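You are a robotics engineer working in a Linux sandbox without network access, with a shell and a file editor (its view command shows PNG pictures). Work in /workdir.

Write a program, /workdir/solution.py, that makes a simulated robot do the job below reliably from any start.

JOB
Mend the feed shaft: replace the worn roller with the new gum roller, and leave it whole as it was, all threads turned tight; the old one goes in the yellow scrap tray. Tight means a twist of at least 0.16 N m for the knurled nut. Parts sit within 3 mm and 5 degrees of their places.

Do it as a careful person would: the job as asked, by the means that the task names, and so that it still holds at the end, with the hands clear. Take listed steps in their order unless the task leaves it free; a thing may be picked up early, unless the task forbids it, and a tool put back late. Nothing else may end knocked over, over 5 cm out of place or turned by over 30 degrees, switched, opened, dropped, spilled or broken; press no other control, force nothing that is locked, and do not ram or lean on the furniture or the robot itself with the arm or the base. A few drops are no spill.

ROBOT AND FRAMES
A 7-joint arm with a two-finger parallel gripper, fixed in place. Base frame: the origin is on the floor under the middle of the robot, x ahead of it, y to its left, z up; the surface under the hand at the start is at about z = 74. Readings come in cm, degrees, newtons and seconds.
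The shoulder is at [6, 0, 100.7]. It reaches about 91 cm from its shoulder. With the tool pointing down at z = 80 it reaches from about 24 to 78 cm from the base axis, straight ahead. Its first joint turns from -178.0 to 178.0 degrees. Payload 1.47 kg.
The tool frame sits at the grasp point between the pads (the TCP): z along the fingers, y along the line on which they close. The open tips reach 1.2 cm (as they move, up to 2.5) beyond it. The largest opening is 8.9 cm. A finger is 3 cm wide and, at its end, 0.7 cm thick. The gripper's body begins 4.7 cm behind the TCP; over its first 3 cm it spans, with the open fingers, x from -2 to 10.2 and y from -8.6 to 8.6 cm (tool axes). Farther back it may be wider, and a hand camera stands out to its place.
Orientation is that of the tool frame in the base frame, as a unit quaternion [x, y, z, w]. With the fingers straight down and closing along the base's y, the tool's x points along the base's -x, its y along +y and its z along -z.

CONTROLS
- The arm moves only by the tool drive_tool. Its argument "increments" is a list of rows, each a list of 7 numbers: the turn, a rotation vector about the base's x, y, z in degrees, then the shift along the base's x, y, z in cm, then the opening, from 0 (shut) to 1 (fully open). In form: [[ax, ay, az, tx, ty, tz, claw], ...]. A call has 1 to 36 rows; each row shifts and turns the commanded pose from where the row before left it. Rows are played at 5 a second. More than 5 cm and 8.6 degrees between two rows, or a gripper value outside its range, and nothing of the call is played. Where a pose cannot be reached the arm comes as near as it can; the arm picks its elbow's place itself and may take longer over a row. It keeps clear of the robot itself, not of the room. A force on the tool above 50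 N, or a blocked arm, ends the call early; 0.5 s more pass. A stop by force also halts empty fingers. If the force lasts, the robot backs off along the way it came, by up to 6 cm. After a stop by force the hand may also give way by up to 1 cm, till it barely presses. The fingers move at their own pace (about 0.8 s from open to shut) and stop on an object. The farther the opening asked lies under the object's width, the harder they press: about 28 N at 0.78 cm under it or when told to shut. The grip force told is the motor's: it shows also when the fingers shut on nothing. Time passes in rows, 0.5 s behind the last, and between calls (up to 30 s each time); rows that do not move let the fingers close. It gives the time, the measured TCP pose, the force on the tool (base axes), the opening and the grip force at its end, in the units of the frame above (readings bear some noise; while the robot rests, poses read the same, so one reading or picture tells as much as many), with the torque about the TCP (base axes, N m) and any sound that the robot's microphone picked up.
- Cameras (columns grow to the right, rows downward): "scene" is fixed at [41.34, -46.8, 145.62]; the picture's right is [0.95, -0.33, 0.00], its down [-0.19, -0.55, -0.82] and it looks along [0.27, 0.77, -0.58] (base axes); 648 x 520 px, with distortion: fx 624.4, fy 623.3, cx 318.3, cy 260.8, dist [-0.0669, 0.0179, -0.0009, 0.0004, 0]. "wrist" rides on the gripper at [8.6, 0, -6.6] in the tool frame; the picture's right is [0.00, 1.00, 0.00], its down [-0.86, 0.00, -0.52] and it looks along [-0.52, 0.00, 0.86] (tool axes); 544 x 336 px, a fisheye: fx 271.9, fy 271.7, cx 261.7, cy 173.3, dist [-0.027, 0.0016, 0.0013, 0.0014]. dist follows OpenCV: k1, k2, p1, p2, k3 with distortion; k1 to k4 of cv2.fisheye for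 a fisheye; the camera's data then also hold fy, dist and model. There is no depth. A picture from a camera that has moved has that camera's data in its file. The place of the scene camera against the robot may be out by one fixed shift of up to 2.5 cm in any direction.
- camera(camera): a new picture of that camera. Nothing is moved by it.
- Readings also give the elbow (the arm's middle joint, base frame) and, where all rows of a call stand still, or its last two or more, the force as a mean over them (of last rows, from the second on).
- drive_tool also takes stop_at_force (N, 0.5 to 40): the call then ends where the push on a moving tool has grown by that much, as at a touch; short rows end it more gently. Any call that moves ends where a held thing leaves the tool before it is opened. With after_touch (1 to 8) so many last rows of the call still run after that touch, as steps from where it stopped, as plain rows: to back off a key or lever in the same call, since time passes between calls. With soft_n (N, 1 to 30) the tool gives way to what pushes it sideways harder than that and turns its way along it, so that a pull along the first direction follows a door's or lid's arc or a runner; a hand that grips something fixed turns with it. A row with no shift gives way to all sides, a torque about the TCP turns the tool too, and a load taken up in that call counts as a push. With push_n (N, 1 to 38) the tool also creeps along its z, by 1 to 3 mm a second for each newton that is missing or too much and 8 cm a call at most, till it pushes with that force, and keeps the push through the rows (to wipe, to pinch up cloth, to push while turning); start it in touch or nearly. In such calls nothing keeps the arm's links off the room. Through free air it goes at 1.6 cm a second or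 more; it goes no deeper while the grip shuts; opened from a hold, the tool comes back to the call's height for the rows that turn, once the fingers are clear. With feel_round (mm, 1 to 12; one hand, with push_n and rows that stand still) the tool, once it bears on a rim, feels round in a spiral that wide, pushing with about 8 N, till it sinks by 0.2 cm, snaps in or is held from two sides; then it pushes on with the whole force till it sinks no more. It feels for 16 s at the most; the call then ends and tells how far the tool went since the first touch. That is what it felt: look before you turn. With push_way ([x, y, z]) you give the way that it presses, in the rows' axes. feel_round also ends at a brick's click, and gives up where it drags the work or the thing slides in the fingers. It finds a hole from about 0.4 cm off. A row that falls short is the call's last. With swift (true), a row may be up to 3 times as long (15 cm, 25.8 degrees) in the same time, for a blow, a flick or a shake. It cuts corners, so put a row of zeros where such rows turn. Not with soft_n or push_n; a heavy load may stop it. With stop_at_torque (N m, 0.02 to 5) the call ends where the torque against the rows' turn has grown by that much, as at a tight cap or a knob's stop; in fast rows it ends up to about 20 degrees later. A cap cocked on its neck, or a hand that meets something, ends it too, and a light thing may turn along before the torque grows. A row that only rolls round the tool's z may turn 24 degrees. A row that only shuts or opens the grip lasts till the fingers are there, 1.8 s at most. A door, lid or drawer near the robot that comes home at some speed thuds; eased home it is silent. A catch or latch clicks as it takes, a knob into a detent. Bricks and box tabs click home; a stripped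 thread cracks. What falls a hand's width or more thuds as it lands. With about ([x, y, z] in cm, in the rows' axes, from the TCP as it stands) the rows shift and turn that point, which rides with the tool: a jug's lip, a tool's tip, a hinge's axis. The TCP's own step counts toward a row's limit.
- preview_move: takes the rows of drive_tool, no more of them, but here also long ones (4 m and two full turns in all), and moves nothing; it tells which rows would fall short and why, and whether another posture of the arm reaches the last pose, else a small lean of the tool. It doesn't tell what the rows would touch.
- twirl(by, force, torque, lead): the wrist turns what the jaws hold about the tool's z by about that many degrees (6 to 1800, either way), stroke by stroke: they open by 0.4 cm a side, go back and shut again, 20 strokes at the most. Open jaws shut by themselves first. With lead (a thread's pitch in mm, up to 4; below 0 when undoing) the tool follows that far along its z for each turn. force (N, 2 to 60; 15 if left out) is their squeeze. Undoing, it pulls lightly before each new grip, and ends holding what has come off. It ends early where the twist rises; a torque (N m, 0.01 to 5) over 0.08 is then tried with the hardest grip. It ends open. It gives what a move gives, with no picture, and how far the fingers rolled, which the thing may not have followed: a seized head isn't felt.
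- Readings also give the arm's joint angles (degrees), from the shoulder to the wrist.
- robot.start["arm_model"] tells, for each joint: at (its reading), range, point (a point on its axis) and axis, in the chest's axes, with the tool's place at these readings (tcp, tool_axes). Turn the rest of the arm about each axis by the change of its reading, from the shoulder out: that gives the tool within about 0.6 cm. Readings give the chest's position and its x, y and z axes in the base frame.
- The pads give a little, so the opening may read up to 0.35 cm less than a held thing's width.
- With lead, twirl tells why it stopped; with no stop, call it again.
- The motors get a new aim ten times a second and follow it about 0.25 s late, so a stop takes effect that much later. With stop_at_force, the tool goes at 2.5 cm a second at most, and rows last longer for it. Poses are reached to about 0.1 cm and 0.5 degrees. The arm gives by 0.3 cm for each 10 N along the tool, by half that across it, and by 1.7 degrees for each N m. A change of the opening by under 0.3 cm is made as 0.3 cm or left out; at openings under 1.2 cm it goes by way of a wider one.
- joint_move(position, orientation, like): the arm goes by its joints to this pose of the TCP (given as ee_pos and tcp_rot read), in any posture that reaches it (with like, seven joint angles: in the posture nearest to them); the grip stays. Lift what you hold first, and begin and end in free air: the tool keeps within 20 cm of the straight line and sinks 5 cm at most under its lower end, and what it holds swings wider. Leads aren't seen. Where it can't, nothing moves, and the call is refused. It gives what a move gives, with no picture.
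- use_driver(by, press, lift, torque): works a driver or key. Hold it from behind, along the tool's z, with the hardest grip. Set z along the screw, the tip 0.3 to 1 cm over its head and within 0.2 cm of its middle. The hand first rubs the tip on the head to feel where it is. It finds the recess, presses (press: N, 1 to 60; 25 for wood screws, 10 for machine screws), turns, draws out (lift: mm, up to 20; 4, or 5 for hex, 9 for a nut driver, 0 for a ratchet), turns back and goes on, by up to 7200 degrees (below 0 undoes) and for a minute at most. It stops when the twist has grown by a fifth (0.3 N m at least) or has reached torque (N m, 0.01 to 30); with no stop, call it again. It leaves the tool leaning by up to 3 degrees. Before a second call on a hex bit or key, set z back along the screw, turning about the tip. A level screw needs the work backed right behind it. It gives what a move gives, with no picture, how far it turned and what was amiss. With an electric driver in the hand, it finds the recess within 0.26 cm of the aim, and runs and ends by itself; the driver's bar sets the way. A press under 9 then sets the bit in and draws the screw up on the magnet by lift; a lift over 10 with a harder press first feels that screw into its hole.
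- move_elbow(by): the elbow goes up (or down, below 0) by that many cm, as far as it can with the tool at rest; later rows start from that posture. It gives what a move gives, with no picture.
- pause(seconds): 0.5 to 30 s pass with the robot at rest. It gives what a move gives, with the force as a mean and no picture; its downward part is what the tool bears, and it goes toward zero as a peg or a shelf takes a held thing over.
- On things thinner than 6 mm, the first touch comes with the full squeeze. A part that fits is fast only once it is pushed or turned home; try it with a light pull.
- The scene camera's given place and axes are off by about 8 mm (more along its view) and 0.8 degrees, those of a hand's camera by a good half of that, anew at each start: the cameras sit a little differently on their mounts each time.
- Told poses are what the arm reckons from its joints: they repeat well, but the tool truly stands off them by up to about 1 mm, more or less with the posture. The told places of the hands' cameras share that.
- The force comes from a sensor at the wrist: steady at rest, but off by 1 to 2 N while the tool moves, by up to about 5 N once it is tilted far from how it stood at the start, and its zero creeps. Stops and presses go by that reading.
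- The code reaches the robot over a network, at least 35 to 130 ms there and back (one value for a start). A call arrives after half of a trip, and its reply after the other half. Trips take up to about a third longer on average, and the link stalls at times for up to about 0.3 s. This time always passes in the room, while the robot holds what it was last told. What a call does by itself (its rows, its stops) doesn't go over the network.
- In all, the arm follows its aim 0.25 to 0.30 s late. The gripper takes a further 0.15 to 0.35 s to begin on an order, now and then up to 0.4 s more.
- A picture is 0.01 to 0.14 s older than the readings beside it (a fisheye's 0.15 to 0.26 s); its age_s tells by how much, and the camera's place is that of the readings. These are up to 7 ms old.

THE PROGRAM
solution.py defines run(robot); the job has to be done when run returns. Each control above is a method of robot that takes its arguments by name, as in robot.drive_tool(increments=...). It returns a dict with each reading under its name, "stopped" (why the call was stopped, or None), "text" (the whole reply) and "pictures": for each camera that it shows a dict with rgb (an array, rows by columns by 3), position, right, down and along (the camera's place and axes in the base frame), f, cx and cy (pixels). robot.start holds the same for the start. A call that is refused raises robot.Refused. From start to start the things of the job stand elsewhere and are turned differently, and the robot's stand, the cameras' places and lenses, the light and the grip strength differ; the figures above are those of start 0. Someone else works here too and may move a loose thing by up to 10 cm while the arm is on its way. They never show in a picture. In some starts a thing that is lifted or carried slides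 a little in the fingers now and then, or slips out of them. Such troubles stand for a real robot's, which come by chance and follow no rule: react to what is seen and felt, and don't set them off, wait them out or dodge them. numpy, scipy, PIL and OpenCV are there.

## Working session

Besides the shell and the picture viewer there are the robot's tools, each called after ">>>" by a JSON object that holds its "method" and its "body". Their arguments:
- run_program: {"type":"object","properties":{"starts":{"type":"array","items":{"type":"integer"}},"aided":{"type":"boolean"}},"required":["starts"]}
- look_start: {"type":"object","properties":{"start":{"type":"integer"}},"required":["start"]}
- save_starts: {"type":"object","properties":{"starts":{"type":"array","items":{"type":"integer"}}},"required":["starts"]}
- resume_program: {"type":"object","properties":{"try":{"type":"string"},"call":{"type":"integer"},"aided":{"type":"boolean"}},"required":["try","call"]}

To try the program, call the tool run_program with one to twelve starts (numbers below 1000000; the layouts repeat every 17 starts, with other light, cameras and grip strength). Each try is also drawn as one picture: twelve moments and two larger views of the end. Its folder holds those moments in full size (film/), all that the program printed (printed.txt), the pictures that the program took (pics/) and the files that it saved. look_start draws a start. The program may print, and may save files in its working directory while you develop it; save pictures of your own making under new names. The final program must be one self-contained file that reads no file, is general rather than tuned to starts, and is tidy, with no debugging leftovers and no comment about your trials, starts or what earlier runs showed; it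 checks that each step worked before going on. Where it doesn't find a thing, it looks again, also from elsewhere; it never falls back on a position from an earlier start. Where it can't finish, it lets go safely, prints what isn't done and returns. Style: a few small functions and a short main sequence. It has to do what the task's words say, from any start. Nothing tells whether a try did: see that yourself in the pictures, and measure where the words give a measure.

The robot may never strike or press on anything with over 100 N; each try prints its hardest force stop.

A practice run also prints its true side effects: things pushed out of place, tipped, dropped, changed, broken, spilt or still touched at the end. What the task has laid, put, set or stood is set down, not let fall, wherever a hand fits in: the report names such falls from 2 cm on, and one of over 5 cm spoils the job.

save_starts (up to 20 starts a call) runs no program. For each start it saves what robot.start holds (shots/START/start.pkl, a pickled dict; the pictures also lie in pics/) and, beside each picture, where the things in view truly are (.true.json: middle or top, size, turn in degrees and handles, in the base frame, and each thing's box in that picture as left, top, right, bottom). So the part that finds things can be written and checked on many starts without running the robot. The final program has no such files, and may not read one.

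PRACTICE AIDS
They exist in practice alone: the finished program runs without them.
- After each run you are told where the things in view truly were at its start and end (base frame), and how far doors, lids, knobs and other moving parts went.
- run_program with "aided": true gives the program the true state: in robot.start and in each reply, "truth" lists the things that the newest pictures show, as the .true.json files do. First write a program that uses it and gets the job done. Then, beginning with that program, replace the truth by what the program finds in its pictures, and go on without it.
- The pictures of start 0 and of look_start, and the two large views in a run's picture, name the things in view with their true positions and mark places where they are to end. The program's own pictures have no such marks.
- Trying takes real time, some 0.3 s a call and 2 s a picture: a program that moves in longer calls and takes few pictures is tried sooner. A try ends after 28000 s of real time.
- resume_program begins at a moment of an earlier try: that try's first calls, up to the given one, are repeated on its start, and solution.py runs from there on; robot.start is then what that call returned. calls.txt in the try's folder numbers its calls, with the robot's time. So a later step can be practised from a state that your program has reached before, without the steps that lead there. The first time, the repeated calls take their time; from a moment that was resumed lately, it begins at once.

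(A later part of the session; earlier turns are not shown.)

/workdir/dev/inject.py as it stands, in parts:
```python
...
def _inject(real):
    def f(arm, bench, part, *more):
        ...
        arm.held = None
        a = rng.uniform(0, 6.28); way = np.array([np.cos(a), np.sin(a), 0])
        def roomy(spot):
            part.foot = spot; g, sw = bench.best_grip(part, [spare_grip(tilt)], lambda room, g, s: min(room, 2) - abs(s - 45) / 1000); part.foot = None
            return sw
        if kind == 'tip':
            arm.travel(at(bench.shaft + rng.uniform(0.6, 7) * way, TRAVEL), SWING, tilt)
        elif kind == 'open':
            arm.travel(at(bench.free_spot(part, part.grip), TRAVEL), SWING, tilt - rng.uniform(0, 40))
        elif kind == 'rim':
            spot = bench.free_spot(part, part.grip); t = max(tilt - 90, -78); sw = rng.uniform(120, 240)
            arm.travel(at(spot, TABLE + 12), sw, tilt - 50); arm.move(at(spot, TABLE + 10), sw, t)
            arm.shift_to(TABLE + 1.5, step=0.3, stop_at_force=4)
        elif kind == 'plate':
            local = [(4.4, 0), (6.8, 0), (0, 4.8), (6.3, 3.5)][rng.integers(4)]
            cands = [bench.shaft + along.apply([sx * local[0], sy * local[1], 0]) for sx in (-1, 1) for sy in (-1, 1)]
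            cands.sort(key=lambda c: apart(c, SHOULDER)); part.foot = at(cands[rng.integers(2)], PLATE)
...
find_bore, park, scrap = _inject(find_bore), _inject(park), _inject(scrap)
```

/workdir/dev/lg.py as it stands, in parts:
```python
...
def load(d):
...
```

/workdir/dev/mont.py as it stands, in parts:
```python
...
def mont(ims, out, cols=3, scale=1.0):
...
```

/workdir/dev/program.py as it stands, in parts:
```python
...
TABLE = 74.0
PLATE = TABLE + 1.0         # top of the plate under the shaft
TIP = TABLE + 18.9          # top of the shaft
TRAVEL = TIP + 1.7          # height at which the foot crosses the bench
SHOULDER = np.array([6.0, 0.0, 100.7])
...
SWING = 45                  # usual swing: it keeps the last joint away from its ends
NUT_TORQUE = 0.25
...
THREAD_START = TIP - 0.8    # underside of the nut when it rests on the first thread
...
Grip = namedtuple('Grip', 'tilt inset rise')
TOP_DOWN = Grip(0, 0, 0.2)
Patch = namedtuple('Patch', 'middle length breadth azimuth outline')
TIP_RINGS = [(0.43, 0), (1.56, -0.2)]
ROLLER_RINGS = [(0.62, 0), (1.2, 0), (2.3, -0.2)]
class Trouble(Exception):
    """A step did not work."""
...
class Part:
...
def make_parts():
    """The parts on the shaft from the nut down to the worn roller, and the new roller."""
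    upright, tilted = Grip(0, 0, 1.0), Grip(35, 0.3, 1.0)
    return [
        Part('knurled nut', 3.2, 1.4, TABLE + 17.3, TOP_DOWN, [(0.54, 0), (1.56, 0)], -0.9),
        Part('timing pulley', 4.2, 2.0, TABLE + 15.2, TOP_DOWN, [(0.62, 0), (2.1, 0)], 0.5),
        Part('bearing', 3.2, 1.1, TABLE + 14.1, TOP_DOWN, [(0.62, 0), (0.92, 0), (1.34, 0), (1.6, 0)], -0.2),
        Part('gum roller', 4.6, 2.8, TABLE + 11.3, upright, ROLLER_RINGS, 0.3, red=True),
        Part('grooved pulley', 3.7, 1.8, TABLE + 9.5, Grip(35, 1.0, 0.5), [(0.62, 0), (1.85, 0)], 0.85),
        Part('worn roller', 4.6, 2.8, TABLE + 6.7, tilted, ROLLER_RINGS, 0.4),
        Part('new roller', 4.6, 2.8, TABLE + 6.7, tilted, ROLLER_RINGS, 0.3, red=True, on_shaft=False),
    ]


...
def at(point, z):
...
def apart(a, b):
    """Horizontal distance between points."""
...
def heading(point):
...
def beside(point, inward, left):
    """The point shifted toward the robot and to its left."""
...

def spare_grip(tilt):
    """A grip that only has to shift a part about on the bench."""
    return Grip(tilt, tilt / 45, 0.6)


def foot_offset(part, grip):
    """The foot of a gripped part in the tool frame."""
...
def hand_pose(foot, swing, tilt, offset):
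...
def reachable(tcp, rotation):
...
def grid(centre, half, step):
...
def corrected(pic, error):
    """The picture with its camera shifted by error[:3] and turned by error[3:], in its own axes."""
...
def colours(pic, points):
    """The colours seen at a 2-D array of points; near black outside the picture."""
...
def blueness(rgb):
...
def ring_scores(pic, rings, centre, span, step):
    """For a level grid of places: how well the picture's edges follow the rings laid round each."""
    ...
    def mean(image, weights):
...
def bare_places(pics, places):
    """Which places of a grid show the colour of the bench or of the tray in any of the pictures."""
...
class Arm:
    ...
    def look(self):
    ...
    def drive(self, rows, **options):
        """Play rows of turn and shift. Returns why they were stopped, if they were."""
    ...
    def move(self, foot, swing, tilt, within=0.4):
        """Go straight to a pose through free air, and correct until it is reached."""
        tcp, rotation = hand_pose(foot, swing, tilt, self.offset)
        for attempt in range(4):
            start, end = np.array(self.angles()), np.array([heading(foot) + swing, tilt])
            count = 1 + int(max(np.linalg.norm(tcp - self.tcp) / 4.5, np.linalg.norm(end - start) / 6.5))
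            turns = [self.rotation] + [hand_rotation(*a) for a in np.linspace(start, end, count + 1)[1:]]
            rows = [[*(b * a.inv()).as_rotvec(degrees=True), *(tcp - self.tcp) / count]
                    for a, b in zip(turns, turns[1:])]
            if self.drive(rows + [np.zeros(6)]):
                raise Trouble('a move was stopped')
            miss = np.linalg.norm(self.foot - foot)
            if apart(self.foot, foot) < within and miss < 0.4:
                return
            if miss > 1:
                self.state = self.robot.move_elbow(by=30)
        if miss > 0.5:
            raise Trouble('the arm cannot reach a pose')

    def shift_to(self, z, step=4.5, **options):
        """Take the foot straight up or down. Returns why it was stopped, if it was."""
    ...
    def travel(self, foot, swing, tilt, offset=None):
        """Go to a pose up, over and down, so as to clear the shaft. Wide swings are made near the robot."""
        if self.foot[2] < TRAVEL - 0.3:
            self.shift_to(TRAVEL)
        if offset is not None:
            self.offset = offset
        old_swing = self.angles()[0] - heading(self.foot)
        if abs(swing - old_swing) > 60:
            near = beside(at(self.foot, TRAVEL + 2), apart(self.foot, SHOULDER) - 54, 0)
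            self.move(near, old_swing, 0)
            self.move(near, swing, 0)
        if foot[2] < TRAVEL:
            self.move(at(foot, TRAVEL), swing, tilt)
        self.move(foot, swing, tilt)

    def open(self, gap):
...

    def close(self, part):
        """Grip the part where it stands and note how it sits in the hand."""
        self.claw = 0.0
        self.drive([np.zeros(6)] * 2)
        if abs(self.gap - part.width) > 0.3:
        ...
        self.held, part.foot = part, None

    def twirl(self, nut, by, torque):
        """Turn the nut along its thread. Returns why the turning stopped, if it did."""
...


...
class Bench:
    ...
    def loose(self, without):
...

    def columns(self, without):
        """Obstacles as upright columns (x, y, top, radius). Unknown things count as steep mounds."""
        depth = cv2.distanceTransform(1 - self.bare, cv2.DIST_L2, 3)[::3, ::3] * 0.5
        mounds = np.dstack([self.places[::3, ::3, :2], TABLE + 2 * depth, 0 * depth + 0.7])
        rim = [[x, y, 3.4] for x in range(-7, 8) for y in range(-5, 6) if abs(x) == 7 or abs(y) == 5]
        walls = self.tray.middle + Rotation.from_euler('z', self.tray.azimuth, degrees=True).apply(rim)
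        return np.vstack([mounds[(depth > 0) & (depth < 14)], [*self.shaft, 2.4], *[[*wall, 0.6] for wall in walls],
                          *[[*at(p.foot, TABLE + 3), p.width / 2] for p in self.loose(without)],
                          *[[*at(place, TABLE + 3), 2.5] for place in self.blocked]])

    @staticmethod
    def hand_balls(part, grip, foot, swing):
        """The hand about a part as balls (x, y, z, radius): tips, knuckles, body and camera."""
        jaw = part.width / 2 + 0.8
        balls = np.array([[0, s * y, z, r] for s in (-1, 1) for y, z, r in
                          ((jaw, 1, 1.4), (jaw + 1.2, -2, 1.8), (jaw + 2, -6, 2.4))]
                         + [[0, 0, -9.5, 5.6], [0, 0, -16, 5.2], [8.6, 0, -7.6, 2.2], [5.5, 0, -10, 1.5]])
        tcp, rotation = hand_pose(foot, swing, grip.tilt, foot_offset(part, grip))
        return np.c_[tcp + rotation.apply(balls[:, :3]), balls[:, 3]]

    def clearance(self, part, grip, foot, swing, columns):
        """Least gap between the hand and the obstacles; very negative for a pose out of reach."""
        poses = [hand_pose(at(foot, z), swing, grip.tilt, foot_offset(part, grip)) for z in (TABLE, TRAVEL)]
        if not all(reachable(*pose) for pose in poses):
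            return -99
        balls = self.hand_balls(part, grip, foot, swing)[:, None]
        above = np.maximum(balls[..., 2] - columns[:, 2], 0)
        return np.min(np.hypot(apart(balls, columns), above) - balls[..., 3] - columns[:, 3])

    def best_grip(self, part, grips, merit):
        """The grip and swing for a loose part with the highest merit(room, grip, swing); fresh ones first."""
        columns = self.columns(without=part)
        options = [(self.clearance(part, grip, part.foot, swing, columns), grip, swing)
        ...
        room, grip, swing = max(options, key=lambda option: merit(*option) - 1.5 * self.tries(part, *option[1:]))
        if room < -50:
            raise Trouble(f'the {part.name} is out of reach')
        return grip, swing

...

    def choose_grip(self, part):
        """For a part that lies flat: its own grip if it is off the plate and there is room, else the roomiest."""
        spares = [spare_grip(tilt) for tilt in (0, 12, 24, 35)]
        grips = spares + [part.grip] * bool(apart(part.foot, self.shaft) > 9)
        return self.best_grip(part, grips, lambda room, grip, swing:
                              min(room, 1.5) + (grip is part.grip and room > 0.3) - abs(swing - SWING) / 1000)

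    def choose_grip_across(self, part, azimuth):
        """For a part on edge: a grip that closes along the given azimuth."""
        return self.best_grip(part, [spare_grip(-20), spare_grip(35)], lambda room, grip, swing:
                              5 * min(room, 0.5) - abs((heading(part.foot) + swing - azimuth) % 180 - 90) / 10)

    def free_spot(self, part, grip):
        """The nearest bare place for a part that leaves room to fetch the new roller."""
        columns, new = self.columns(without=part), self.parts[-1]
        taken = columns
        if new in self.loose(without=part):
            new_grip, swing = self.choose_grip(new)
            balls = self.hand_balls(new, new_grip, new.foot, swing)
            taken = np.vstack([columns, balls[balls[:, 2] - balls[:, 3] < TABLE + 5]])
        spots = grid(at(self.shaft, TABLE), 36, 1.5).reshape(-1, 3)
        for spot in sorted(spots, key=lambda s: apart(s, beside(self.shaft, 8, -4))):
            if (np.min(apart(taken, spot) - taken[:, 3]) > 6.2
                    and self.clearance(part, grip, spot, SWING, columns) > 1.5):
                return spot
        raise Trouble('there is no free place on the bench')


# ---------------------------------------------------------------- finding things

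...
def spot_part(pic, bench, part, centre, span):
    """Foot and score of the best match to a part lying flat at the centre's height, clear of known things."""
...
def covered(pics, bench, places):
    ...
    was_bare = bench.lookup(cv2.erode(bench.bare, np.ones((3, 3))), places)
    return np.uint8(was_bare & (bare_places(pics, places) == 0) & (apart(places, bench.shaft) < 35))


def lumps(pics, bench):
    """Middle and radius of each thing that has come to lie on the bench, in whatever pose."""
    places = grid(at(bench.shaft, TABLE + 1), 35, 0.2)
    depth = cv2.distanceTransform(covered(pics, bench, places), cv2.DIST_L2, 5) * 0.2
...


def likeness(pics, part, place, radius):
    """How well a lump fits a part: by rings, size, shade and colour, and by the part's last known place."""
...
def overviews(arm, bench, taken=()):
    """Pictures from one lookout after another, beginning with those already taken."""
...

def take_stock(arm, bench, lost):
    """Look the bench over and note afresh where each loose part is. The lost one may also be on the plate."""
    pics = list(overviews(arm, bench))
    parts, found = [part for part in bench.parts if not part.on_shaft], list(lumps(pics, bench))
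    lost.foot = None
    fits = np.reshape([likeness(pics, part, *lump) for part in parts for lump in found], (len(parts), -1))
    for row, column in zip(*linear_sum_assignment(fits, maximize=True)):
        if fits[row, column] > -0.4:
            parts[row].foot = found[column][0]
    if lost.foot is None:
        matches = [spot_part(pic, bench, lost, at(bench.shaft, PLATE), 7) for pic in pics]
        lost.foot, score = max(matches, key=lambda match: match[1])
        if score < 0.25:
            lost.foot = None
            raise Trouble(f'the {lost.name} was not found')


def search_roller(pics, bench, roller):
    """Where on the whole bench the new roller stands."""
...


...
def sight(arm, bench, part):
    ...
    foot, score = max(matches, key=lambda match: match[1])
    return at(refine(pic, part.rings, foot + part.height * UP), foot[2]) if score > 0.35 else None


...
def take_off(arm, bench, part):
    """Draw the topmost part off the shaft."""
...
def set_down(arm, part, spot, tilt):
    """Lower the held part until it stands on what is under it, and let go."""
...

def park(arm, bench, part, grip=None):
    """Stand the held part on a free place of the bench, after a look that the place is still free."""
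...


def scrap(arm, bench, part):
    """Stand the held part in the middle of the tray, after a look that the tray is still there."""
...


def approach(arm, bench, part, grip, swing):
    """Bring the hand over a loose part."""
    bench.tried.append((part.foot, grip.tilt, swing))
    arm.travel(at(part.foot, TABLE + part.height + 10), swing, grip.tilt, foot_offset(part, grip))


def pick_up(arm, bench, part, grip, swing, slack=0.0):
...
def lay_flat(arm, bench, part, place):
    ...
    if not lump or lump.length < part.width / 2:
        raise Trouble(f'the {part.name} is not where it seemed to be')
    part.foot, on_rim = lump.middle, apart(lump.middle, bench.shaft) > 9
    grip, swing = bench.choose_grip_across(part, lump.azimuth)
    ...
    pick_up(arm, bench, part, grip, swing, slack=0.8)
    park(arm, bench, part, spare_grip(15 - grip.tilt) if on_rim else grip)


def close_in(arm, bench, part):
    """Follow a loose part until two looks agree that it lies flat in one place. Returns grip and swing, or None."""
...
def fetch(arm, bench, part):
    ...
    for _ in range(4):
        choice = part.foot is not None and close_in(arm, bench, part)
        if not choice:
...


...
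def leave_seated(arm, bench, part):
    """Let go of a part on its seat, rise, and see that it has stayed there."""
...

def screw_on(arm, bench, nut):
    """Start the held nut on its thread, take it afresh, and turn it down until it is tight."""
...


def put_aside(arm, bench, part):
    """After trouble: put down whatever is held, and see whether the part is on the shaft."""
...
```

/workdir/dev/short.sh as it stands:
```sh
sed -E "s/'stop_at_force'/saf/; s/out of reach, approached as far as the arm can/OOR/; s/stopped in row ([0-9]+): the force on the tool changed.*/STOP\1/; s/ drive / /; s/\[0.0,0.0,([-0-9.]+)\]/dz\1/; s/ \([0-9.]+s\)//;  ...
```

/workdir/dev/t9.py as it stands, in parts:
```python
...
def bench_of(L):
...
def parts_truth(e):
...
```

View /workdir/pics/m1.png

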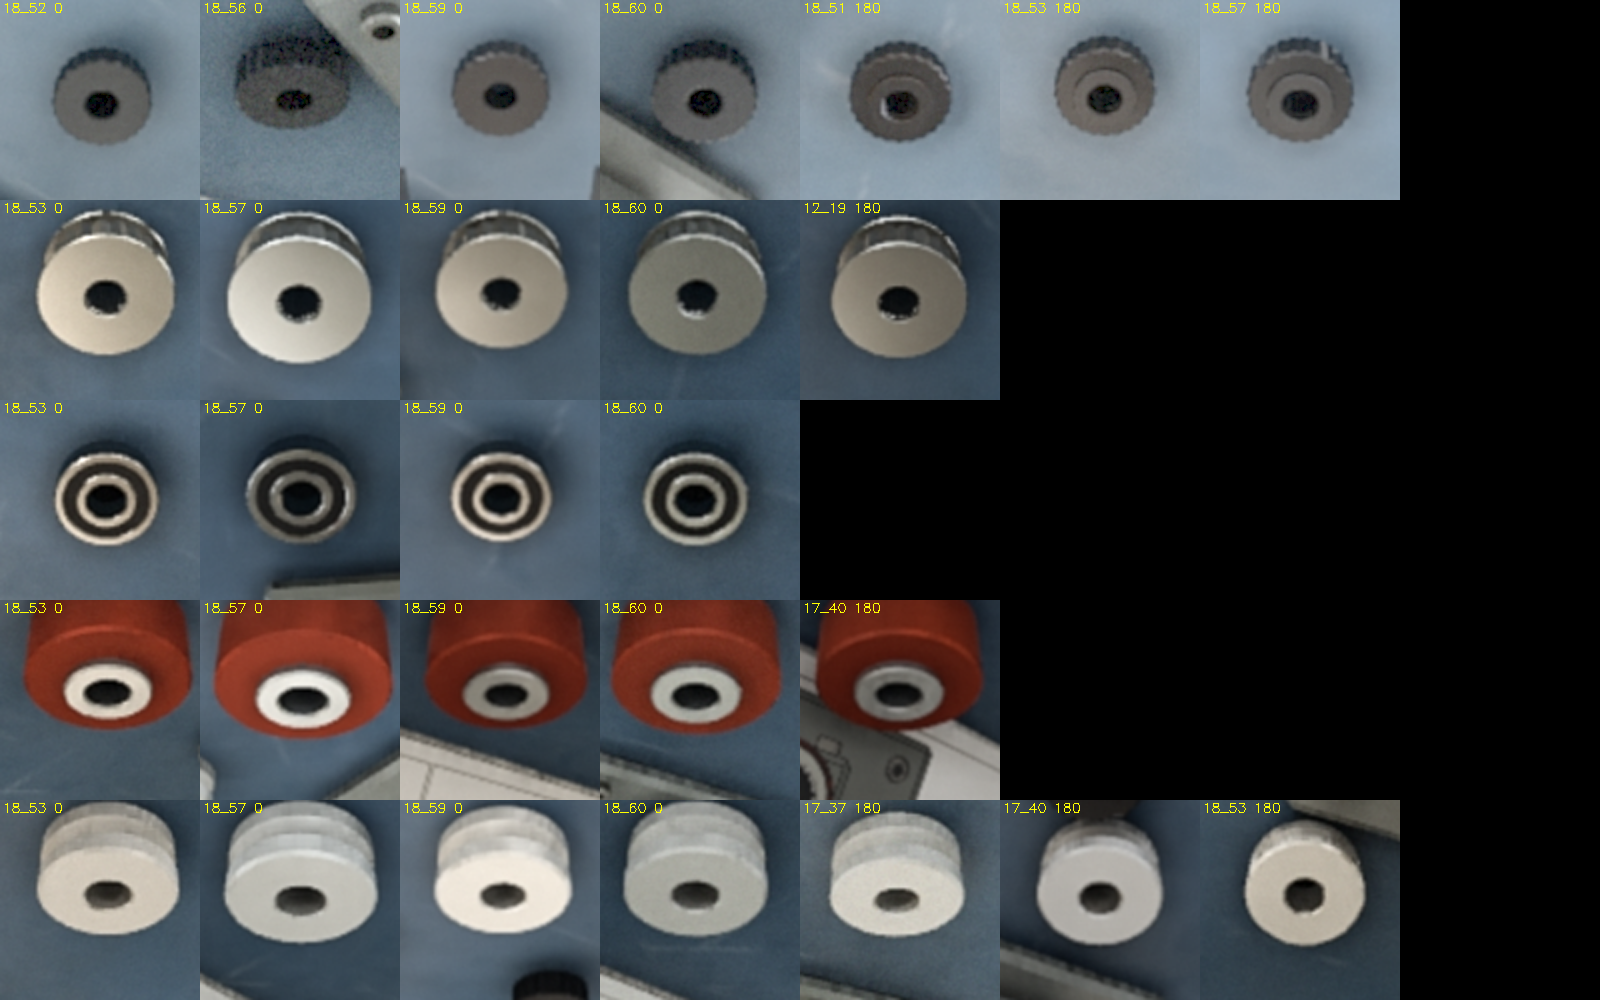

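```bash
cd /workdir; for s in 60 51 56; do echo "== $s"; for n in $(grep -n "Trouble('a move was stopped')" runs/018_start$s/log.txt | awk -F: '$1>p+6{print $1} {p=$1}'); do echo "-- line $n"; head -$n runs/018_start$s/log.txt | grep "camera\|choose_grip" | tail -2 | cut -c1-120;  sed -n "$((n-4)),$((n-1))p" runs/018_start$s/log.txt | sed -E "s/\{'stops so.*//; s/; the commanded.*//" | sh dev/short.sh 210; done; done
```

```text
== 60
-- line 258
#134 camera pic29 [([37.6, -35.5, 76.1], 90)]
  = choose_grip_across timing pulley 74.05 -> ((-20,-0.44,0.60),265) (0.0s)
>>>> pick_up timing pulley (-20,-0.44,0.60) 265
>>>>> grasp timing pulley 265 -20 0.80
#139 t385.6 1r dz0.0  foot[37.64,-35.21,86.02] lean0.2,-20.2 F[0.9,0.26,-0.27] w6.56 q[-4,12,-55,122,36,59,-117]
#140 t386.7 3r [0.06,0.05,-7.52]  foot[37.72,-35.26,79.79] lean-0.1,-19.8 F[-0.3,1.1,-0.1] w6.56 q[-9,21,-49,123,46,54,-126] stopped in row 3: the force on the tool passed its limit at 50 N (the readings are fr
== 51
-- line 882
#452 camera pic86 [([73.8, 25.2, 74.7], 180)]
  = choose_grip_across knurled nut 180.00 -> ((-20,-0.44,0.60),125) (0.0s)
>>>> pick_up knurled nut (-20,-0.44,0.60) 125
>>>>> grasp knurled nut 125 -20 0.80
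#455 t936.0 1r dz0.0  foot[73.69,25.32,85.43] lean0.3,-20.5 F[0.17,-1.08,-1.37] w5.54 q[34,49,-14,64,-8,58,64]
#456 t937.4 3r [-0.02,0.03,-6.93]  foot[73.47,25.89,80.07] lean2.8,-18.9 F[-0.2,-0.1,1.2] w5.54 q[33,56,-13,60,-8,58,64] stopped in row 3: the force on the tool passed its limit at 50 N (the readings are from a
-- line 954
#487 camera pic94 [([73.8, 25.2, 74.7], 180)]
  = choose_grip_across knurled nut 26.56 -> ((-20,-0.44,0.60),125) (0.0s)
>>>> pick_up knurled nut (-20,-0.44,0.60) 125
>>>>> grasp knurled nut 125 -20 0.80
#490 t997.7 1r dz0.0  foot[73.53,25.44,85.48] lean0.2,-20.1 F[0.22,-0.97,-1.19] w5.61 q[36,49,-18,64,-5,58,62]
#491 t999.1 3r [0.02,-0.0,-6.98]  foot[73.37,25.97,79.89] lean3.7,-19.2 F[0.1,0.6,0.1] w5.61 q[36,57,-17,59,-5,59,62] stopped in row 3: the force on the tool passed its limit at 50 N (the readings are from afte
== 56
-- line 197
#88 camera pic23 [([71.9, -23.2, 74.7], 0)]
  = choose_grip knurled nut -> ((12,0.27,0.60),295) (0.0s)
  = choose_grip knurled nut -> ((12,0.27,0.60),295)
>>>> approach knurled nut (12,0.27,0.60) 295
#97 t319.3 4r dz13.8  foot[72.03,-23.74,80.97] lean1.6,10.3 F[4.5,-1.9,2.4] w4.89 q[-18,50,-7,66,17,60,125] stopped in row 3: the force on the tool passed its limit at 59 N (the readings are from after the stop
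#98 t320.6 6r [-14.75,5.78,15.61]  foot[71.4,-23.75,82.6] lean-0.7,8.8 F[6.2,-3.1,-0.6] w4.81 q[-16,47,-9,69,15,59,127] stopped in row 2: the force on the tool passed its limit at 74 N (the readings are from af
-- line 219
  = choose_grip knurled nut -> ((12,0.27,0.60),295) (0.0s)
  = choose_grip knurled nut -> ((35,0.78,0.60),285) (0.0s)
#109 t340.1 move_  {'by': 30} foot[72.28,-23.07,86.34] lean-0.8,34.7 F[11.7,2.7,22.0] w4.89 q[-8,51,0,59,-37,72,-81]  {'OOR': 'row 1', 'stops so far': '2, the hardest at 74 N'}
#110 t341.1 2r [-0.22,-0.27,-0.94]  foot[72.34,-23.06,86.37] lean-0.5,34.8 F[15.6,4.0,32.6] w4.91 q[-8,51,0,60,-37,72,-81]
#111 t342.0 move_  {'by': 30} foot[72.34,-23.05,86.36] lean-0.5,34.8 F[16.6,3.8,32.4] w4.89 q[-8,51,0,60,-37,72,-81]  {'OOR': 'row 1', 'stops so far': '2, the hardest at 74 N'}
#112 t343.4 2r [-0.25,-0.29,-0.96]  foot[72.42,-23.13,86.23] lean-1.3,34.2 F[1.1,-0.9,-0.5] w4.73 q[-8,52,0,58,-36,73,-82] stopped in row 2: the force on the tool passed its limit at 50 N (the readings are from
-- line 277
  = choose_grip knurled nut -> ((24,0.53,0.60),75) (0.0s)
#134 camera pic26 [([71.9, -23.2, 74.7], 0)]
#136 t376.4 move_  {'by': 30} foot[72.23,-23.62,81.74] lean0.5,24.0 F[2.8,-3.7,15.4] w4.73 q[-24,54,-6,60,31,68,85]  {'OOR': 'row 1', 'stops so far': '3, the hardest at 74 N'}
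#137 t377.4 2r [-0.14,0.3,-1.34]  foot[72.29,-23.64,81.71] lean0.3,24.3 F[4.6,-6.5,28.8] w4.73 q[-24,53,-5,60,31,67,85]
#138 t378.3 move_  {'by': 30} foot[72.26,-23.64,81.69] lean0.4,24.3 F[4.7,-6.6,28.6] w4.73 q[-24,54,-5,60,31,67,85]  {'OOR': 'row 1', 'stops so far': '3, the hardest at 74 N'}
#139 t379.7 2r [-0.16,0.33,-1.29]  foot[72.19,-23.58,81.57] lean1.6,23.5 F[0.9,-1.1,0.7] w4.73 q[-24,55,-6,57,30,70,86] stopped in row 2: the arm was blocked (hand on something outside)
```

```bash
cd /workdir; sh dev/rep.sh 018 12 | grep -v "^Done\|^Stopped"; for s in 59 51; do n=$(grep -n "out of reach')" runs/018_start$s/log.txt | head -1 | cut -d: -f1); sed -n "$((n-7)),$((n))p" runs/018_start$s/log.txt | sh dev/short.sh 150; done
```

```text
== 018_start51 [65.91, 20.18, 92.9] calls 634
    612 thread_on bearing is out of reach
    697 find_bore timing pulley is not properly in the fingers
  inj knurled nut tip pic76 [([73.8, 25.2, 74.7], 180)]
    866 lay_flat
    882 grasp Trouble('a move was stopped
    938 lay_flat
    954 grasp Trouble('a move was stopped
    1010 lay_flat
    1092 screw_on nut is not between the fingers
    1124 screw_on nut is not between the fingers
    1158 screw_on nut is not between the fingers
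    1192 screw_on nut is not between the fingers
== 018_start52 [61.05, 0.04, 92.9] calls 346
  inj grooved pulley open pic28 [([44.0, -13.0, 74.9], 0)]
  inj timing pulley tip pic47 [([72.6, -9.9, 75.0], 0)]
== 018_start53 [65.87, -4.9, 92.9] calls 533
  inj grooved pulley behind pic28 [([72.3, -9.6, 74.9], 180)]
  inj knurled nut beside pic52 [([57.7, -7.5, 74.7], 180)]
    682 lay_flat
    752 screw_on nut is not between the fingers
    802 lay_flat
    810 lay_flat knurled nut is not where it seemed to be
    868 lay_flat
    876 lay_flat knurled nut is not where it seemed to be
    934 lay_flat
    942 lay_flat knurled nut is not where it seemed to be
    988 take_stock knurled nut was not found
    1038 lay_flat
== 018_start54 [43.01, -50.15, 92.9] calls 249
    181 lay_flat
    189 lay_flat gum roller is not where it seemed to be
    242 lay_flat
    250 lay_flat gum roller is not where it seemed to be
    303 lay_flat
    311 lay_flat gum roller is not where it seemed to be
    364 lay_flat
    372 lay_flat gum roller is not where it seemed to be
    423 lay_flat
    429 lay_flat gum roller is not where it seemed to be
    476 lay_flat
    482 lay_flat gum roller is not where it seemed to be
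== 018_start56 [66.14, -20.06, 92.9] calls 142
    126 grasp hand met something on its way to the knurled nut
    186 close_in arm cannot reach a pose
    197 approach Trouble('a move was stopped
    219 approach Trouble('a move was stopped
    254 grasp hand met something on its way to the knurled nut
    277 close_in Trouble('a move was stopped
    279 bring knurled nut could not be handled
== 018_start57 [50.3, -43.1, 92.9] calls 495
    410 grasp fingers missed the bearing
    500 pick_up timing pulley is not properly in the fingers
  inj timing pulley tip pic48 [([42.0, -39.6, 75.0], 0)]
    679 screw_on nut is not between the fingers
    712 screw_on nut is not between the fingers
    746 screw_on nut is not between the fingers
    784 take_stock knurled nut was not found
    836 lay_flat
    844 lay_flat knurled nut is not where it seemed to be
    890 take_stock knurled nut was not found
    942 lay_flat
    950 lay_flat knurled nut is not where it seemed to be
== 018_start59 [70.92, -0.05, 92.9] calls 277
    340 grasp fingers missed the gum roller
== 018_start60 [43.11, -43.2, 92.9] calls 660
    240 lay_flat
    258 grasp Trouble('a move was stopped
    312 lay_flat
    333 grasp fingers missed the timing pulley
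    398 lay_flat
    620 lay_flat
    700 lay_flat
    808 grasp fingers missed the new roller
  inj grooved pulley behind pic89 [([44.6, -52.6, 74.9], 0)]
#321 t728.5 2r [-0.01,-0.05,-1.64]  foot[53.93,2.15,78.52] lean-0.2,0.1 F[0.4,-0.1,-0.3] w4.85 q[16,16,-14,126,6,39,131]
#322 t731.1 10r dz-4.52 {saf: 6} foot[53.89,2.19,74.01] lean-0.2,0.1 F[0.3,0.3,-0.2] w4.85 q[15,22,-12,126,8,32,129]
#323 t732.2 2r [0.0,0.01,-0.01]  foot[53.88,2.2,74.02] lean-0.2,0.1 F[0.3,0.4,0.0] w4.85 q[15,22,-12,126,8,32,129]
#324 t733.8 2r dz0.0  foot[53.9,2.19,74.02] lean0.0,-0.1 F[0.47,0.25,-0.27] w3.2 q[15,22,-12,126,8,33,129]
#325 t734.9 2r dz6.0  foot[53.89,2.23,79.98] lean0.0,-0.1 F[0.4,0.1,-0.4] w3.2 q[16,14,-14,125,5,42,131]
>> thread_on bearing
INJECT bearing behind
!! thread_on Trouble('the bearing is out of reach')sed: invalid option -- '7'
Usage: sed [OPTION]... {script-only-if-no-other-script} [input-file]...

  -n, --quiet, --silent
                 suppress automatic printing of pattern space
      --debug
                 annotate program execution
  -e script, --expression=script
                 add the script to the commands to be executed
  -f script-file, --file=script-file
                 add the contents of script-file to the commands to be executed
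  --follow-symlinks
                 follow symlinks when processing in place
  -i[SUFFIX], --in-place[=SUFFIX]
                 edit files in place (makes backup if SUFFIX supplied)
  -l N, --line-length=N
                 specify the desired line-wrap length for the 'l' command
  --posix
                 disable all GNU extensions.
  -E, -r, --regexp-extended
                 use extended regular expressions in the script
                 (for portability use POSIX -E).
  -s, --separate
                 consider files as separate rather than as a single,
                 continuous long stream.
      --sandbox
                 operate in sandbox mode (disable e/r/w commands).
  -u, --unbuffered
                 load minimal amounts of data from the input files and flush
                 the output buffers more often
  -z, --null-data
                 separate lines by NUL characters
      --help     display this help and exit
      --version  output version information and exit

If no -e, --expression, -f, or --file option is given, then the first
non-option argument is taken as the sed script to interpret.  All
remaining arguments are names of input files; if no input files are
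specified, then the standard input is read.

GNU sed home page: <https://www.gnu.org/software/sed/>.
General help using GNU software: <https://www.gnu.org/gethelp/>.
```

```bash
cd /workdir; cat > dev/t15.py <<'E'
import sys,glob,os,time,collections; sys.path.insert(0,'/workdir/dev')
from t9 import *
MOD={'now':[(0.54,0),(1.56,0)],'b':[(0.54,0),(1.56,-0.12)],'flip':[(0.54,0),(1.56,-0.27)],'flip3':[(0.54,0),(1.0,0),(1.56,-0.27)],'outer':[(1.56,-0.1)]}
R=collections.defaultdict(list)
for d in sorted(os.path.basename(x) for x in glob.glob('/workdir/runs/01[28]_*')):
    L=load(d)
    for e in L['pics']:
        if not e['truth'] or not e['ctx']: continue
        kind=e['ctx'][-1].split()[0]
        if kind not in('sight','level_on_shaft') or 'nut' not in e['ctx'][-1]: continue
        pic=P.corrected(e['pic'],e['err'])
        for t in e['truth']:
            if 'nut' not in t['name'] or t['tilt'] not in (0,180): continue
            c=np.array(t['centre']); on=c[2]>90
            if kind=='sight' and (on or P.apart(c,e['foot'])>3): continue
            if kind!='sight' and not on: R[kind,'absent'].append([max(P.ring_scores(pic,m,P.at(L['bench']['shaft'],z),0.05,0.05)[1].max() for z in np.arange(92.1,94.6,0.1)) for m in MOD.values()]); continue
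            if kind=='sight': R[kind,t['tilt']].append([P.ring_scores(pic,m,c+[0,0,0.7],0.4,0.1)[1].max() for m in MOD.values()])
            else: R[kind,t['tilt']].append([max(P.ring_scores(pic,m,P.at(L['bench']['shaft'],z),0.05,0.05)[1].max() for z in np.arange(92.1,94.6,0.1)) for m in MOD.values()])
print(list(MOD))
for k,v in R.items(): v=np.array(v); print(k,len(v),'min',v.min(0),'med',np.median(v,0),'max',v.max(0))
L=load('018_start52'); err=L['pics'][9]['err']; sh=L['bench']['shaft']; ims=[]
for i,z in ((0,75),(1,75),(0,78),(1,78)):
    im=np.clip(P.colours(P.corrected(L['pics'][i]['pic'],err),P.grid(P.at(sh,z),8,0.04))-8,0,255).astype(np.uint8)[::-1,::-1,::-1].copy()
    for r in (2.4,3.6): cv2.circle(im,(200,200),int(r/0.04),(0,255,255),1)
    ims.append(im)
mont(ims,'/workdir/pics/m1.png',4,0.8)
E
python3 dev/t15.py; grep -B1 -A3 ">> sight knurled" runs/018_start5[13]/log.txt | grep "74.0\] 12" | cut -c1-130 | head -8
```

```text
['now', 'b', 'flip', 'flip3', 'outer']
('sight', 0) 43 min [0.35 0.36 0.27 0.18 0.33] med [0.45 0.44 0.42 0.28 0.42] max [0.51 0.51 0.49 0.32 0.46]
('level_on_shaft', 'absent') 7 min [0.07 0.08 0.08 0.04 0.05] med [0.14 0.14 0.14 0.11 0.11] max [0.15 0.15 0.15 0.13 0.15]
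('sight', 180) 34 min [0.29 0.34 0.38 0.3  0.33] med [0.37 0.41 0.44 0.35 0.43] max [0.43 0.45 0.48 0.38 0.5 ]
('level_on_shaft', 180) 10 min [0.17 0.2  0.25 0.22 0.32] med [0.2  0.23 0.28 0.24 0.36] max [0.23 0.25 0.3  0.26 0.38]
('level_on_shaft', 0) 3 min [0.3  0.32 0.27 0.19 0.33] med [0.31 0.32 0.29 0.2  0.33] max [0.33 0.34 0.3  0.21 0.34]
runs/018_start51/log.txt-  = spot_part pic15 knurled nut [48.51, 23.78, 74.0] 12 -> ([48.71, 23.88, 74.0],0.39) (0.0s)
runs/018_start51/log.txt-  = spot_part pic16 knurled nut [48.68, 23.95, 74.0] 12 -> ([48.68, 23.85, 74.0],0.34) (0.0s)
runs/018_start51/log.txt-  = spot_part pic17 knurled nut [48.68, 23.95, 74.0] 12 -> ([48.68, 23.95, 74.0],0.40) (0.0s)
runs/018_start51/log.txt-  = spot_part pic18 knurled nut [48.63, 23.93, 74.0] 12 -> ([48.83, 23.83, 74.0],0.34) (0.0s)
runs/018_start51/log.txt-  = spot_part pic19 knurled nut [48.63, 23.93, 74.0] 12 -> ([48.63, 24.03, 74.0],0.42) (0.0s)
runs/018_start51/log.txt-  = spot_part pic20 knurled nut [48.61, 23.98, 74.0] 12 -> ([48.71, 23.98, 74.0],0.37) (0.0s)
runs/018_start51/log.txt-  = spot_part pic74 knurled nut [59.71, 8.18, 74.0] 12 -> ([59.81, 8.18, 74.0],0.43) (0.0s)
runs/018_start51/log.txt-  = spot_part pic75 knurled nut [59.78, 8.2, 74.0] 12 -> ([59.78, 8.2, 74.0],0.37) (0.0s)
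```

View /workdir/pics/m1.png

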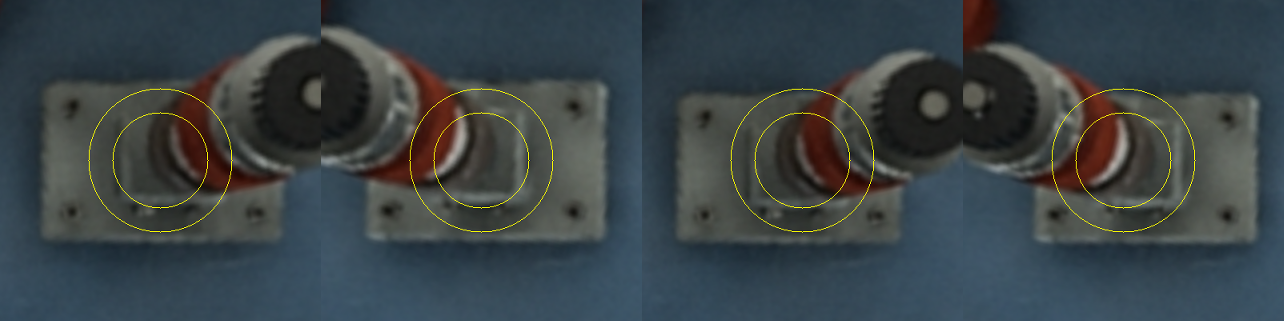

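```bash
cd /workdir; cat > dev/t16.py <<'E'
import sys,glob,os,time,collections; sys.path.insert(0,'/workdir/dev')
from t9 import *
KEY={'nut':0,'timing':1,'bearing':2,'gum':3,'grooved':4,'worn':5}
parts=P.make_parts(); parts[0].rings=[(0.54,0),(1.56,-0.12)]; R=collections.defaultdict(list)
for d in sorted(os.path.basename(x) for x in glob.glob('/workdir/runs/01[278]_*')):
    L=load(d)
    for e in L['pics']:
        if not e['truth'] or not e['ctx'] or not e['ctx'][-1].startswith('sight'): continue
        pic=P.corrected(e['pic'],e['err'])
        for n,c,t in parts_truth(e):
            k=next(k for k in KEY if k in n); p=parts[KEY[k]]
            if P.apart(e['foot'],c)>2.5: continue
            R[k,'flat' if t in(0,180) else 'rim' if 60<t<120 else 'lean'].append(P.ring_scores(pic,p.rings,P.at(c,74+p.height),2.5,0.1)[1].max())
for k in sorted(R): print(k,len(R[k]),np.percentile(R[k],[0,10,50,90,100]))
E
python3 dev/t16.py
```

```text
('bearing', 'flat') 41 [0.44 0.46 0.49 0.52 0.54]
('grooved', 'flat') 77 [0.44 0.47 0.49 0.54 0.57]
('grooved', 'lean') 6 [0.2  0.2  0.21 0.22 0.22]
('gum', 'flat') 158 [0.41 0.46 0.51 0.55 0.6 ]
('gum', 'lean') 103 [0.3  0.31 0.33 0.36 0.38]
('nut', 'flat') 77 [0.34 0.36 0.43 0.47 0.51]
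('timing', 'flat') 56 [0.33 0.45 0.48 0.53 0.55]
('timing', 'rim') 5 [0.12 0.12 0.14 0.16 0.17]
('worn', 'flat') 2 [0.43 0.44 0.45 0.46 0.47]
('worn', 'lean') 1 [0.31 0.31 0.31 0.31 0.31]
('worn', 'rim') 2 [0.12 0.13 0.15 0.18 0.18]
```

```bash
cd /workdir; cp dev/program.py dev/program_018.py; python3 - <<'E'
s=open('dev/program.py').read()
def rep(a,b,n=1):
    global s
    assert s.count(a)==n,(a,s.count(a)); s=s.replace(a,b)
def block(a,b,new):
    global s
    i=s.index(a); j=s.index(b,i); s=s[:i]+new+s[j:]
rep("[(0.54, 0), (1.56, 0)], -0.9)","[(0.54, 0), (1.56, -0.12)], -0.9)")
rep("if score > 0.35 else None","if score > 0.26 else None")
rep('''def spare_grip(tilt):
    """A grip that only has to shift a part about on the bench."""
    return Grip(tilt, tilt / 45, 0.6)
''','''def spare_grip(tilt):
    """A grip that only has to shift a part about on the bench."""
    return Grip(tilt, tilt / 50, 0.6)
''')
rep("TOP_DOWN = Grip(0, 0, 0.2)\n","TOP_DOWN = Grip(0, 0, 0.2)\nSPARE_TILTS = (0, 12, -20, 24, 35, -35, -55)\n")
rep('''        """Go straight to a pose through free air, and correct until it is reached."""
        tcp, rotation = hand_pose(foot, swing, tilt, self.offset)
''','''        """Go straight to a pose and correct until it is reached. Below the shaft's tip, stop at any touch."""
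        tcp, rotation = hand_pose(foot, swing, tilt, self.offset)
        guard = {'stop_at_force': 8} if foot[2] < TIP else {}
''')
rep('''            if self.drive(rows + [np.zeros(6)]):
                raise Trouble('a move was stopped')
''','''            if 'force' in self.drive(rows + [np.zeros(6)], **guard):
                raise Trouble('the hand met something')
''') if False else rep('''            if self.drive(rows + [np.zeros(6)]):
                raise Trouble('a move was stopped')
''','''            if self.drive(rows + [np.zeros(6)], **guard):
                raise Trouble('a move was stopped')
''')
rep('''        if self.foot[2] < TRAVEL - 0.3:
            self.shift_to(TRAVEL)
''','''        if self.foot[2] < TRAVEL - 0.3 and self.shift_to(TRAVEL):
            raise Trouble('the hand is caught')
''')
block("    def close(self, part):","    def twirl(",'''    def finds(self, part):
        """Shut the fingers and tell whether they stand as wide as the part."""
        self.claw = 0.0
        self.drive([np.zeros(6)] * 2)
        return abs(self.gap - part.width) < 0.3

    def close(self, part):
        """Grip the part where it stands and note how it sits in the hand."""
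        if not self.finds(part):
            raise Trouble(f'the fingers missed the {part.name}')
        self.offset = self.rotation.inv().apply(part.foot - self.tcp) * [1, 0, 1]
        self.held, part.foot = part, None

''')
block("    def columns(self, without):","    def best_grip(",'''    def columns(self, without):
        """Obstacles as upright columns (x, y, top, radius). Unknown things count as steep mounds."""
        places, depth = self.places[::3, ::3], cv2.distanceTransform(1 - self.bare, cv2.DIST_L2, 3)[::3, ::3] * 0.5
        tops = np.where(apart(places, self.shaft) < 9, PLATE, TABLE + 2.5 * depth)
        mounds = np.dstack([places[..., :2], tops, 0 * depth + 0.7])[(depth > 0) & (depth < 12)]
        rim = [[x, y, 3.4] for x in range(-7, 8) for y in range(-5, 6) if abs(x) == 7 or abs(y) == 5]
        walls = self.tray.middle + Rotation.from_euler('z', self.tray.azimuth, degrees=True).apply(rim)
        return np.vstack([mounds, [*self.shaft, 2.4], [*at(self.shaft, LOW), 3.2], *[[*wall, 0.6] for wall in walls],
                          *[[*at(p.foot, TABLE + 3), p.width / 2] for p in self.loose(without)],
                          *[[*at(place, TABLE + 3), 2.5] for place in self.blocked]])

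    @staticmethod
    def hand_balls(part, grip, foot, swing):
        """The hand about a part as balls (x, y, z, radius): tips, knuckles, body, wrist and camera."""
        jaw = part.width / 2 + 0.8
        balls = np.array([[0, side * y, z, r] for side in (-1, 1) for y, z, r in
                          ((jaw, 1, 1.4), (jaw + 1.3, -2, 1.8), (jaw + 2.3, -6, 2.4))]
                         + [[0, 0, -9.5, 5.6], [0, 0, -16, 5.2], [0, 0, -24, 7], [8.6, 0, -7.6, 2.2], [5.5, 0, -10, 1.5]])
        tcp, rotation = hand_pose(foot, swing, grip.tilt, foot_offset(part, grip))
        return np.c_[tcp + rotation.apply(balls[:, :3]), balls[:, 3]]

    def clearance(self, part, grip, foot, swing, columns):
        """Least gap between the hand and the obstacles; -inf for a pose out of reach or against a tall thing."""
        poses = [hand_pose(at(foot, z), swing, grip.tilt, foot_offset(part, grip)) for z in (TABLE, TRAVEL)]
        if not all(reachable(*pose) for pose in poses):
            return -np.inf
        balls = self.hand_balls(part, grip, foot, swing)[:, None]
        above = np.maximum(balls[..., 2] - columns[:, 2], 0)
        gaps = np.hypot(apart(balls, columns), above) - balls[..., 3] - columns[:, 3]
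        return gaps.min() if gaps[:, columns[:, 2] > LOW].min() > 0.2 else -np.inf

''')
rep("TIP = TABLE + 18.9","LOW = TABLE + 4.0           # top of the block on the plate; higher things must never be touched\nTIP = TABLE + 18.9")
rep('''        if room < -50:
            raise Trouble(f'the {part.name} is out of reach')''','''        if room == -np.inf:
            raise Trouble(f'the hand cannot get at the {part.name}')''')
block("    def choose_grip(self","# ---------------------------------------------------------------- finding",'''    def choose_grip(self, part):
        """For a part that lies flat: its own grip if it is off the plate and there is room, else the roomiest."""
        grips = [*map(spare_grip, SPARE_TILTS)] + [part.grip] * bool(apart(part.foot, self.shaft) > 9)
        return self.best_grip(part, grips, lambda room, grip, swing: min(room, 1.5) + (grip is part.grip and room > 0.3)
                              - abs(grip.tilt) / 200 - abs(swing - SWING) / 1000)

    def choose_grip_across(self, part, azimuth):
        """For a part on edge: a grip that closes along the given azimuth."""
        return self.best_grip(part, [*map(spare_grip, SPARE_TILTS)], lambda room, grip, swing: 2 * min(room, 0.5)
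                              - abs(grip.tilt) / 200 - abs((heading(part.foot) + swing - azimuth) % 180 - 90) / 10)

    def free_spot(self, part, grips):
        """The nearest bare place for a part with room for each of the grips, and for fetching the new roller."""
        columns, new = self.columns(without=part), self.parts[-1]
        taken = columns
        if new in self.loose(without=part):
            new_grip, swing = self.choose_grip(new)
            balls = self.hand_balls(new, new_grip, new.foot, swing)
            taken = np.vstack([columns, balls[balls[:, 2] - balls[:, 3] < TABLE + 5]])
        spots = grid(at(self.shaft, TABLE), 36, 1.5).reshape(-1, 3)
        for spot in sorted(spots, key=lambda s: apart(s, beside(self.shaft, 8, -4))):
            if (np.min(apart(taken, spot) - taken[:, 3]) > 6.2
                    and all(self.clearance(part, grip, spot, SWING, columns) > 1.5 for grip in grips)):
                return spot
        raise Trouble('there is no free place on the bench')


''')
rep('''    return np.uint8(was_bare & (bare_places(pics, places) == 0) & (apart(places, bench.shaft) < 35))''',
    '''    return np.uint8(was_bare & (bare_places(pics, places) == 0) & (abs(apart(places, SHOULDER) - 54) < 26))''')
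rep("places = grid(at(bench.shaft, TABLE + 1), 35, 0.2)","places = grid(at(bench.shaft, TABLE + 1), 48, 0.2)")
block("def take_stock(","def search_roller(",'''def take_stock(arm, bench, lost):
    """Look the bench over and note afresh where each loose part is. The lost one may also be on the plate."""
    pics = list(overviews(arm, bench))
    parts, found = [part for part in bench.parts if not part.on_shaft], list(lumps(pics, bench))
    fits = np.reshape([likeness(pics, part, *lump) for part in parts for lump in found], (len(parts), -1))
    pairs = zip(*linear_sum_assignment(fits, maximize=True))
    placed = {parts[row]: found[column][0] for row, column in pairs if fits[row, column] > -0.4}
    for part, foot in placed.items():
        part.foot = foot
    if lost not in placed:
        matches = [spot_part(pic, bench, lost, at(bench.shaft, PLATE), 7) for pic in pics]
        foot, score = max(matches, key=lambda match: match[1])
        if score < 0.2:
            raise Trouble(f'the {lost.name} was not found')
        lost.foot = foot


''')
block("def park(","def scrap(",'''def park(arm, bench, part, *grips):
    """Stand the held part where there is room for the grips, after a look that the place is still free."""
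    grips = grips or [part.grip]
    for _ in range(5):
        spot, tilt = bench.free_spot(part, grips), grips[0].tilt
        arm.travel(at(spot, TABLE + 11.5 - max(tilt, 0) / 10), SWING, tilt)
        blue = blueness(colours(arm.look(), grid(spot, 2.6, 0.2)))
        if tilt < 0 or np.mean(blue < np.percentile(blue, 90) - 0.35) < 0.1:
            return set_down(arm, part, spot, tilt)
        bench.blocked.append(spot)
    raise Trouble(f'there is no place for the {part.name}')


''')
rep('''    bench.tried.append((part.foot, grip.tilt, swing))
''','''    bench.tried.append((part.foot, grip.tilt, swing))
    arm.open(part.width + 1.6)
''')
rep('''        raise Trouble(f'the {part.name} is not where it seemed to be')
''','''        bench.bare[apart(bench.places, place) < 2] = 0
        raise Trouble(f'the {part.name} is not where it seemed to be')
''')
rep("park(arm, bench, part, spare_grip(15 - grip.tilt) if on_rim else grip)","park(arm, bench, part, spare_grip(grip.tilt + on_rim * (55 if grip.tilt < 0 else -55)))")
rep("choice = part.foot is not None and close_in(arm, bench, part)","choice = part.foot is not None and len(bench.tried) < 3 and close_in(arm, bench, part)")
block("def screw_on(","def put_aside(",'''def turn_over(arm, bench, nut):
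    """Turn the held nut the other way up: onto its rim and on over, with a fresh grip for each step."""
    steps = [spare_grip(-55), spare_grip(-25)]
    park(arm, bench, nut, nut.grip, *steps, spare_grip(35))
    for grip in steps:
        spot = nut.foot
        approach(arm, bench, nut, grip, SWING)
        pick_up(arm, bench, nut, grip, SWING)
        set_down(arm, nut, spot, 35)


def screw_on(arm, bench, nut):
    """Start the held nut on its thread and turn it down until it is tight. Upside down, it would slip past."""
    find_bore(arm, bench, nut)
    nut.foot, nut.on_shaft = at(bench.shaft, nut.seat), True
    arm.open(nut.width + 0.8)
    arm.shift_to(THREAD_START + 0.3)
    if not arm.finds(nut):
        arm.open(nut.width + 1.6)
        take_off(arm, bench, nut)
        turn_over(arm, bench, nut)
        raise Trouble('the nut did not take its thread')
    tight = any('torque' in arm.twirl(nut, 1800, NUT_TORQUE) for _ in range(6))
    if not tight or not -0.15 < arm.foot[2] - nut.seat < 0.75:
        raise Trouble('the nut is not tight on its seat')
    leave_seated(arm, bench, nut)


''')
open('dev/program.py','w').write(s)
E
sed -i 's/bench.free_spot(part, part.grip)/bench.free_spot(part, [part.grip])/g' dev/inject.py
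cat > dev/t17.py <<'E'
import sys,glob,os,time,collections; sys.path.insert(0,'/workdir/dev')
from t9 import *
seen=set(); ims=[]
COL={0:(0,200,0),12:(0,255,160),24:(0,255,255),35:(0,160,255),-20:(255,200,0),-35:(255,100,0),-55:(255,0,200)}
for d in sorted(os.path.basename(x) for x in glob.glob('/workdir/runs/01[278]_*')):
    lay=int(d.split('start')[1])%17
    if lay in seen: continue
    L=load(d)
    try: b,err=bench_of(L)
    except Exception as e: continue
    seen.add(lay); new=b.parts[-1]
    new.foot=P.at([c for n,c,t in parts_truth(L['pics'][0])+parts_truth(L['pics'][1]) if 'gum' in n][0],74)
    g,sw=b.choose_grip(new); out=[d,'new',g is new.grip,sw]
    for p in b.parts[:5]:
        p.foot=b.free_spot(p,[p.grip]); p.on_shaft=False
    out+=[[ (b.choose_grip(p)[0] is p.grip,b.choose_grip(p)[1]) for p in b.parts[:5]+[new] if b.choose_grip(p)!=(p.grip,45)]]
    nut=b.parts[0]
    for p in b.parts[1:]: p.foot=None
    sp=b.free_spot(nut,[nut.grip]+[P.spare_grip(t) for t in(-55,-25,35)]); out+=['flip',round(P.apart(sp,b.shaft)),round(P.apart(sp,P.SHOULDER))]
    print(*out)
    if len(ims)<4:
        p=b.parts[3]; im=np.dstack([b.bare[70:131,70:131]*90]*3).astype(np.uint8); im=cv2.resize(im,None,fx=6,fy=6,interpolation=0)
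        for f in P.grid(P.at(b.shaft,74),14,2).reshape(-1,3):
            if P.apart(f,b.shaft)<4.6: continue
            p.foot=f
            try: g,sw=b.choose_grip(p); c=COL[g.tilt]
            except P.Trouble: c=(0,0,255)
            r,cc=(f[:2]-b.shaft[:2])*12+183; cv2.circle(im,(int(cc),int(r)),8,c,-1)
        ims.append(im[::-1,::-1].copy())
mont(ims,'/workdir/pics/m1.png',4,1.0)
E
time python3 dev/t17.py
```

```text
017_start34 new True 35 [(True, 55), (True, 35)] flip 14 50
017_start35 new True 85 [(True, 85)] flip 14 42
017_start36 new True 45 [(True, 35), (True, 35)] flip 15 45
017_start37 new True 45 [] flip 14 48
017_start38 new True 45 [] flip 16 48
017_start39 new True 45 [] flip 16 48
017_start40 new True 45 [(True, 55)] flip 15 47
017_start42 new True 55 [(True, 35), (True, 55)] flip 15 50
017_start43 new True 45 [] flip 15 42
017_start46 new True 45 [] flip 17 51
real	2m45.940s
user	2m32.142s
sys	0m0.366s
```

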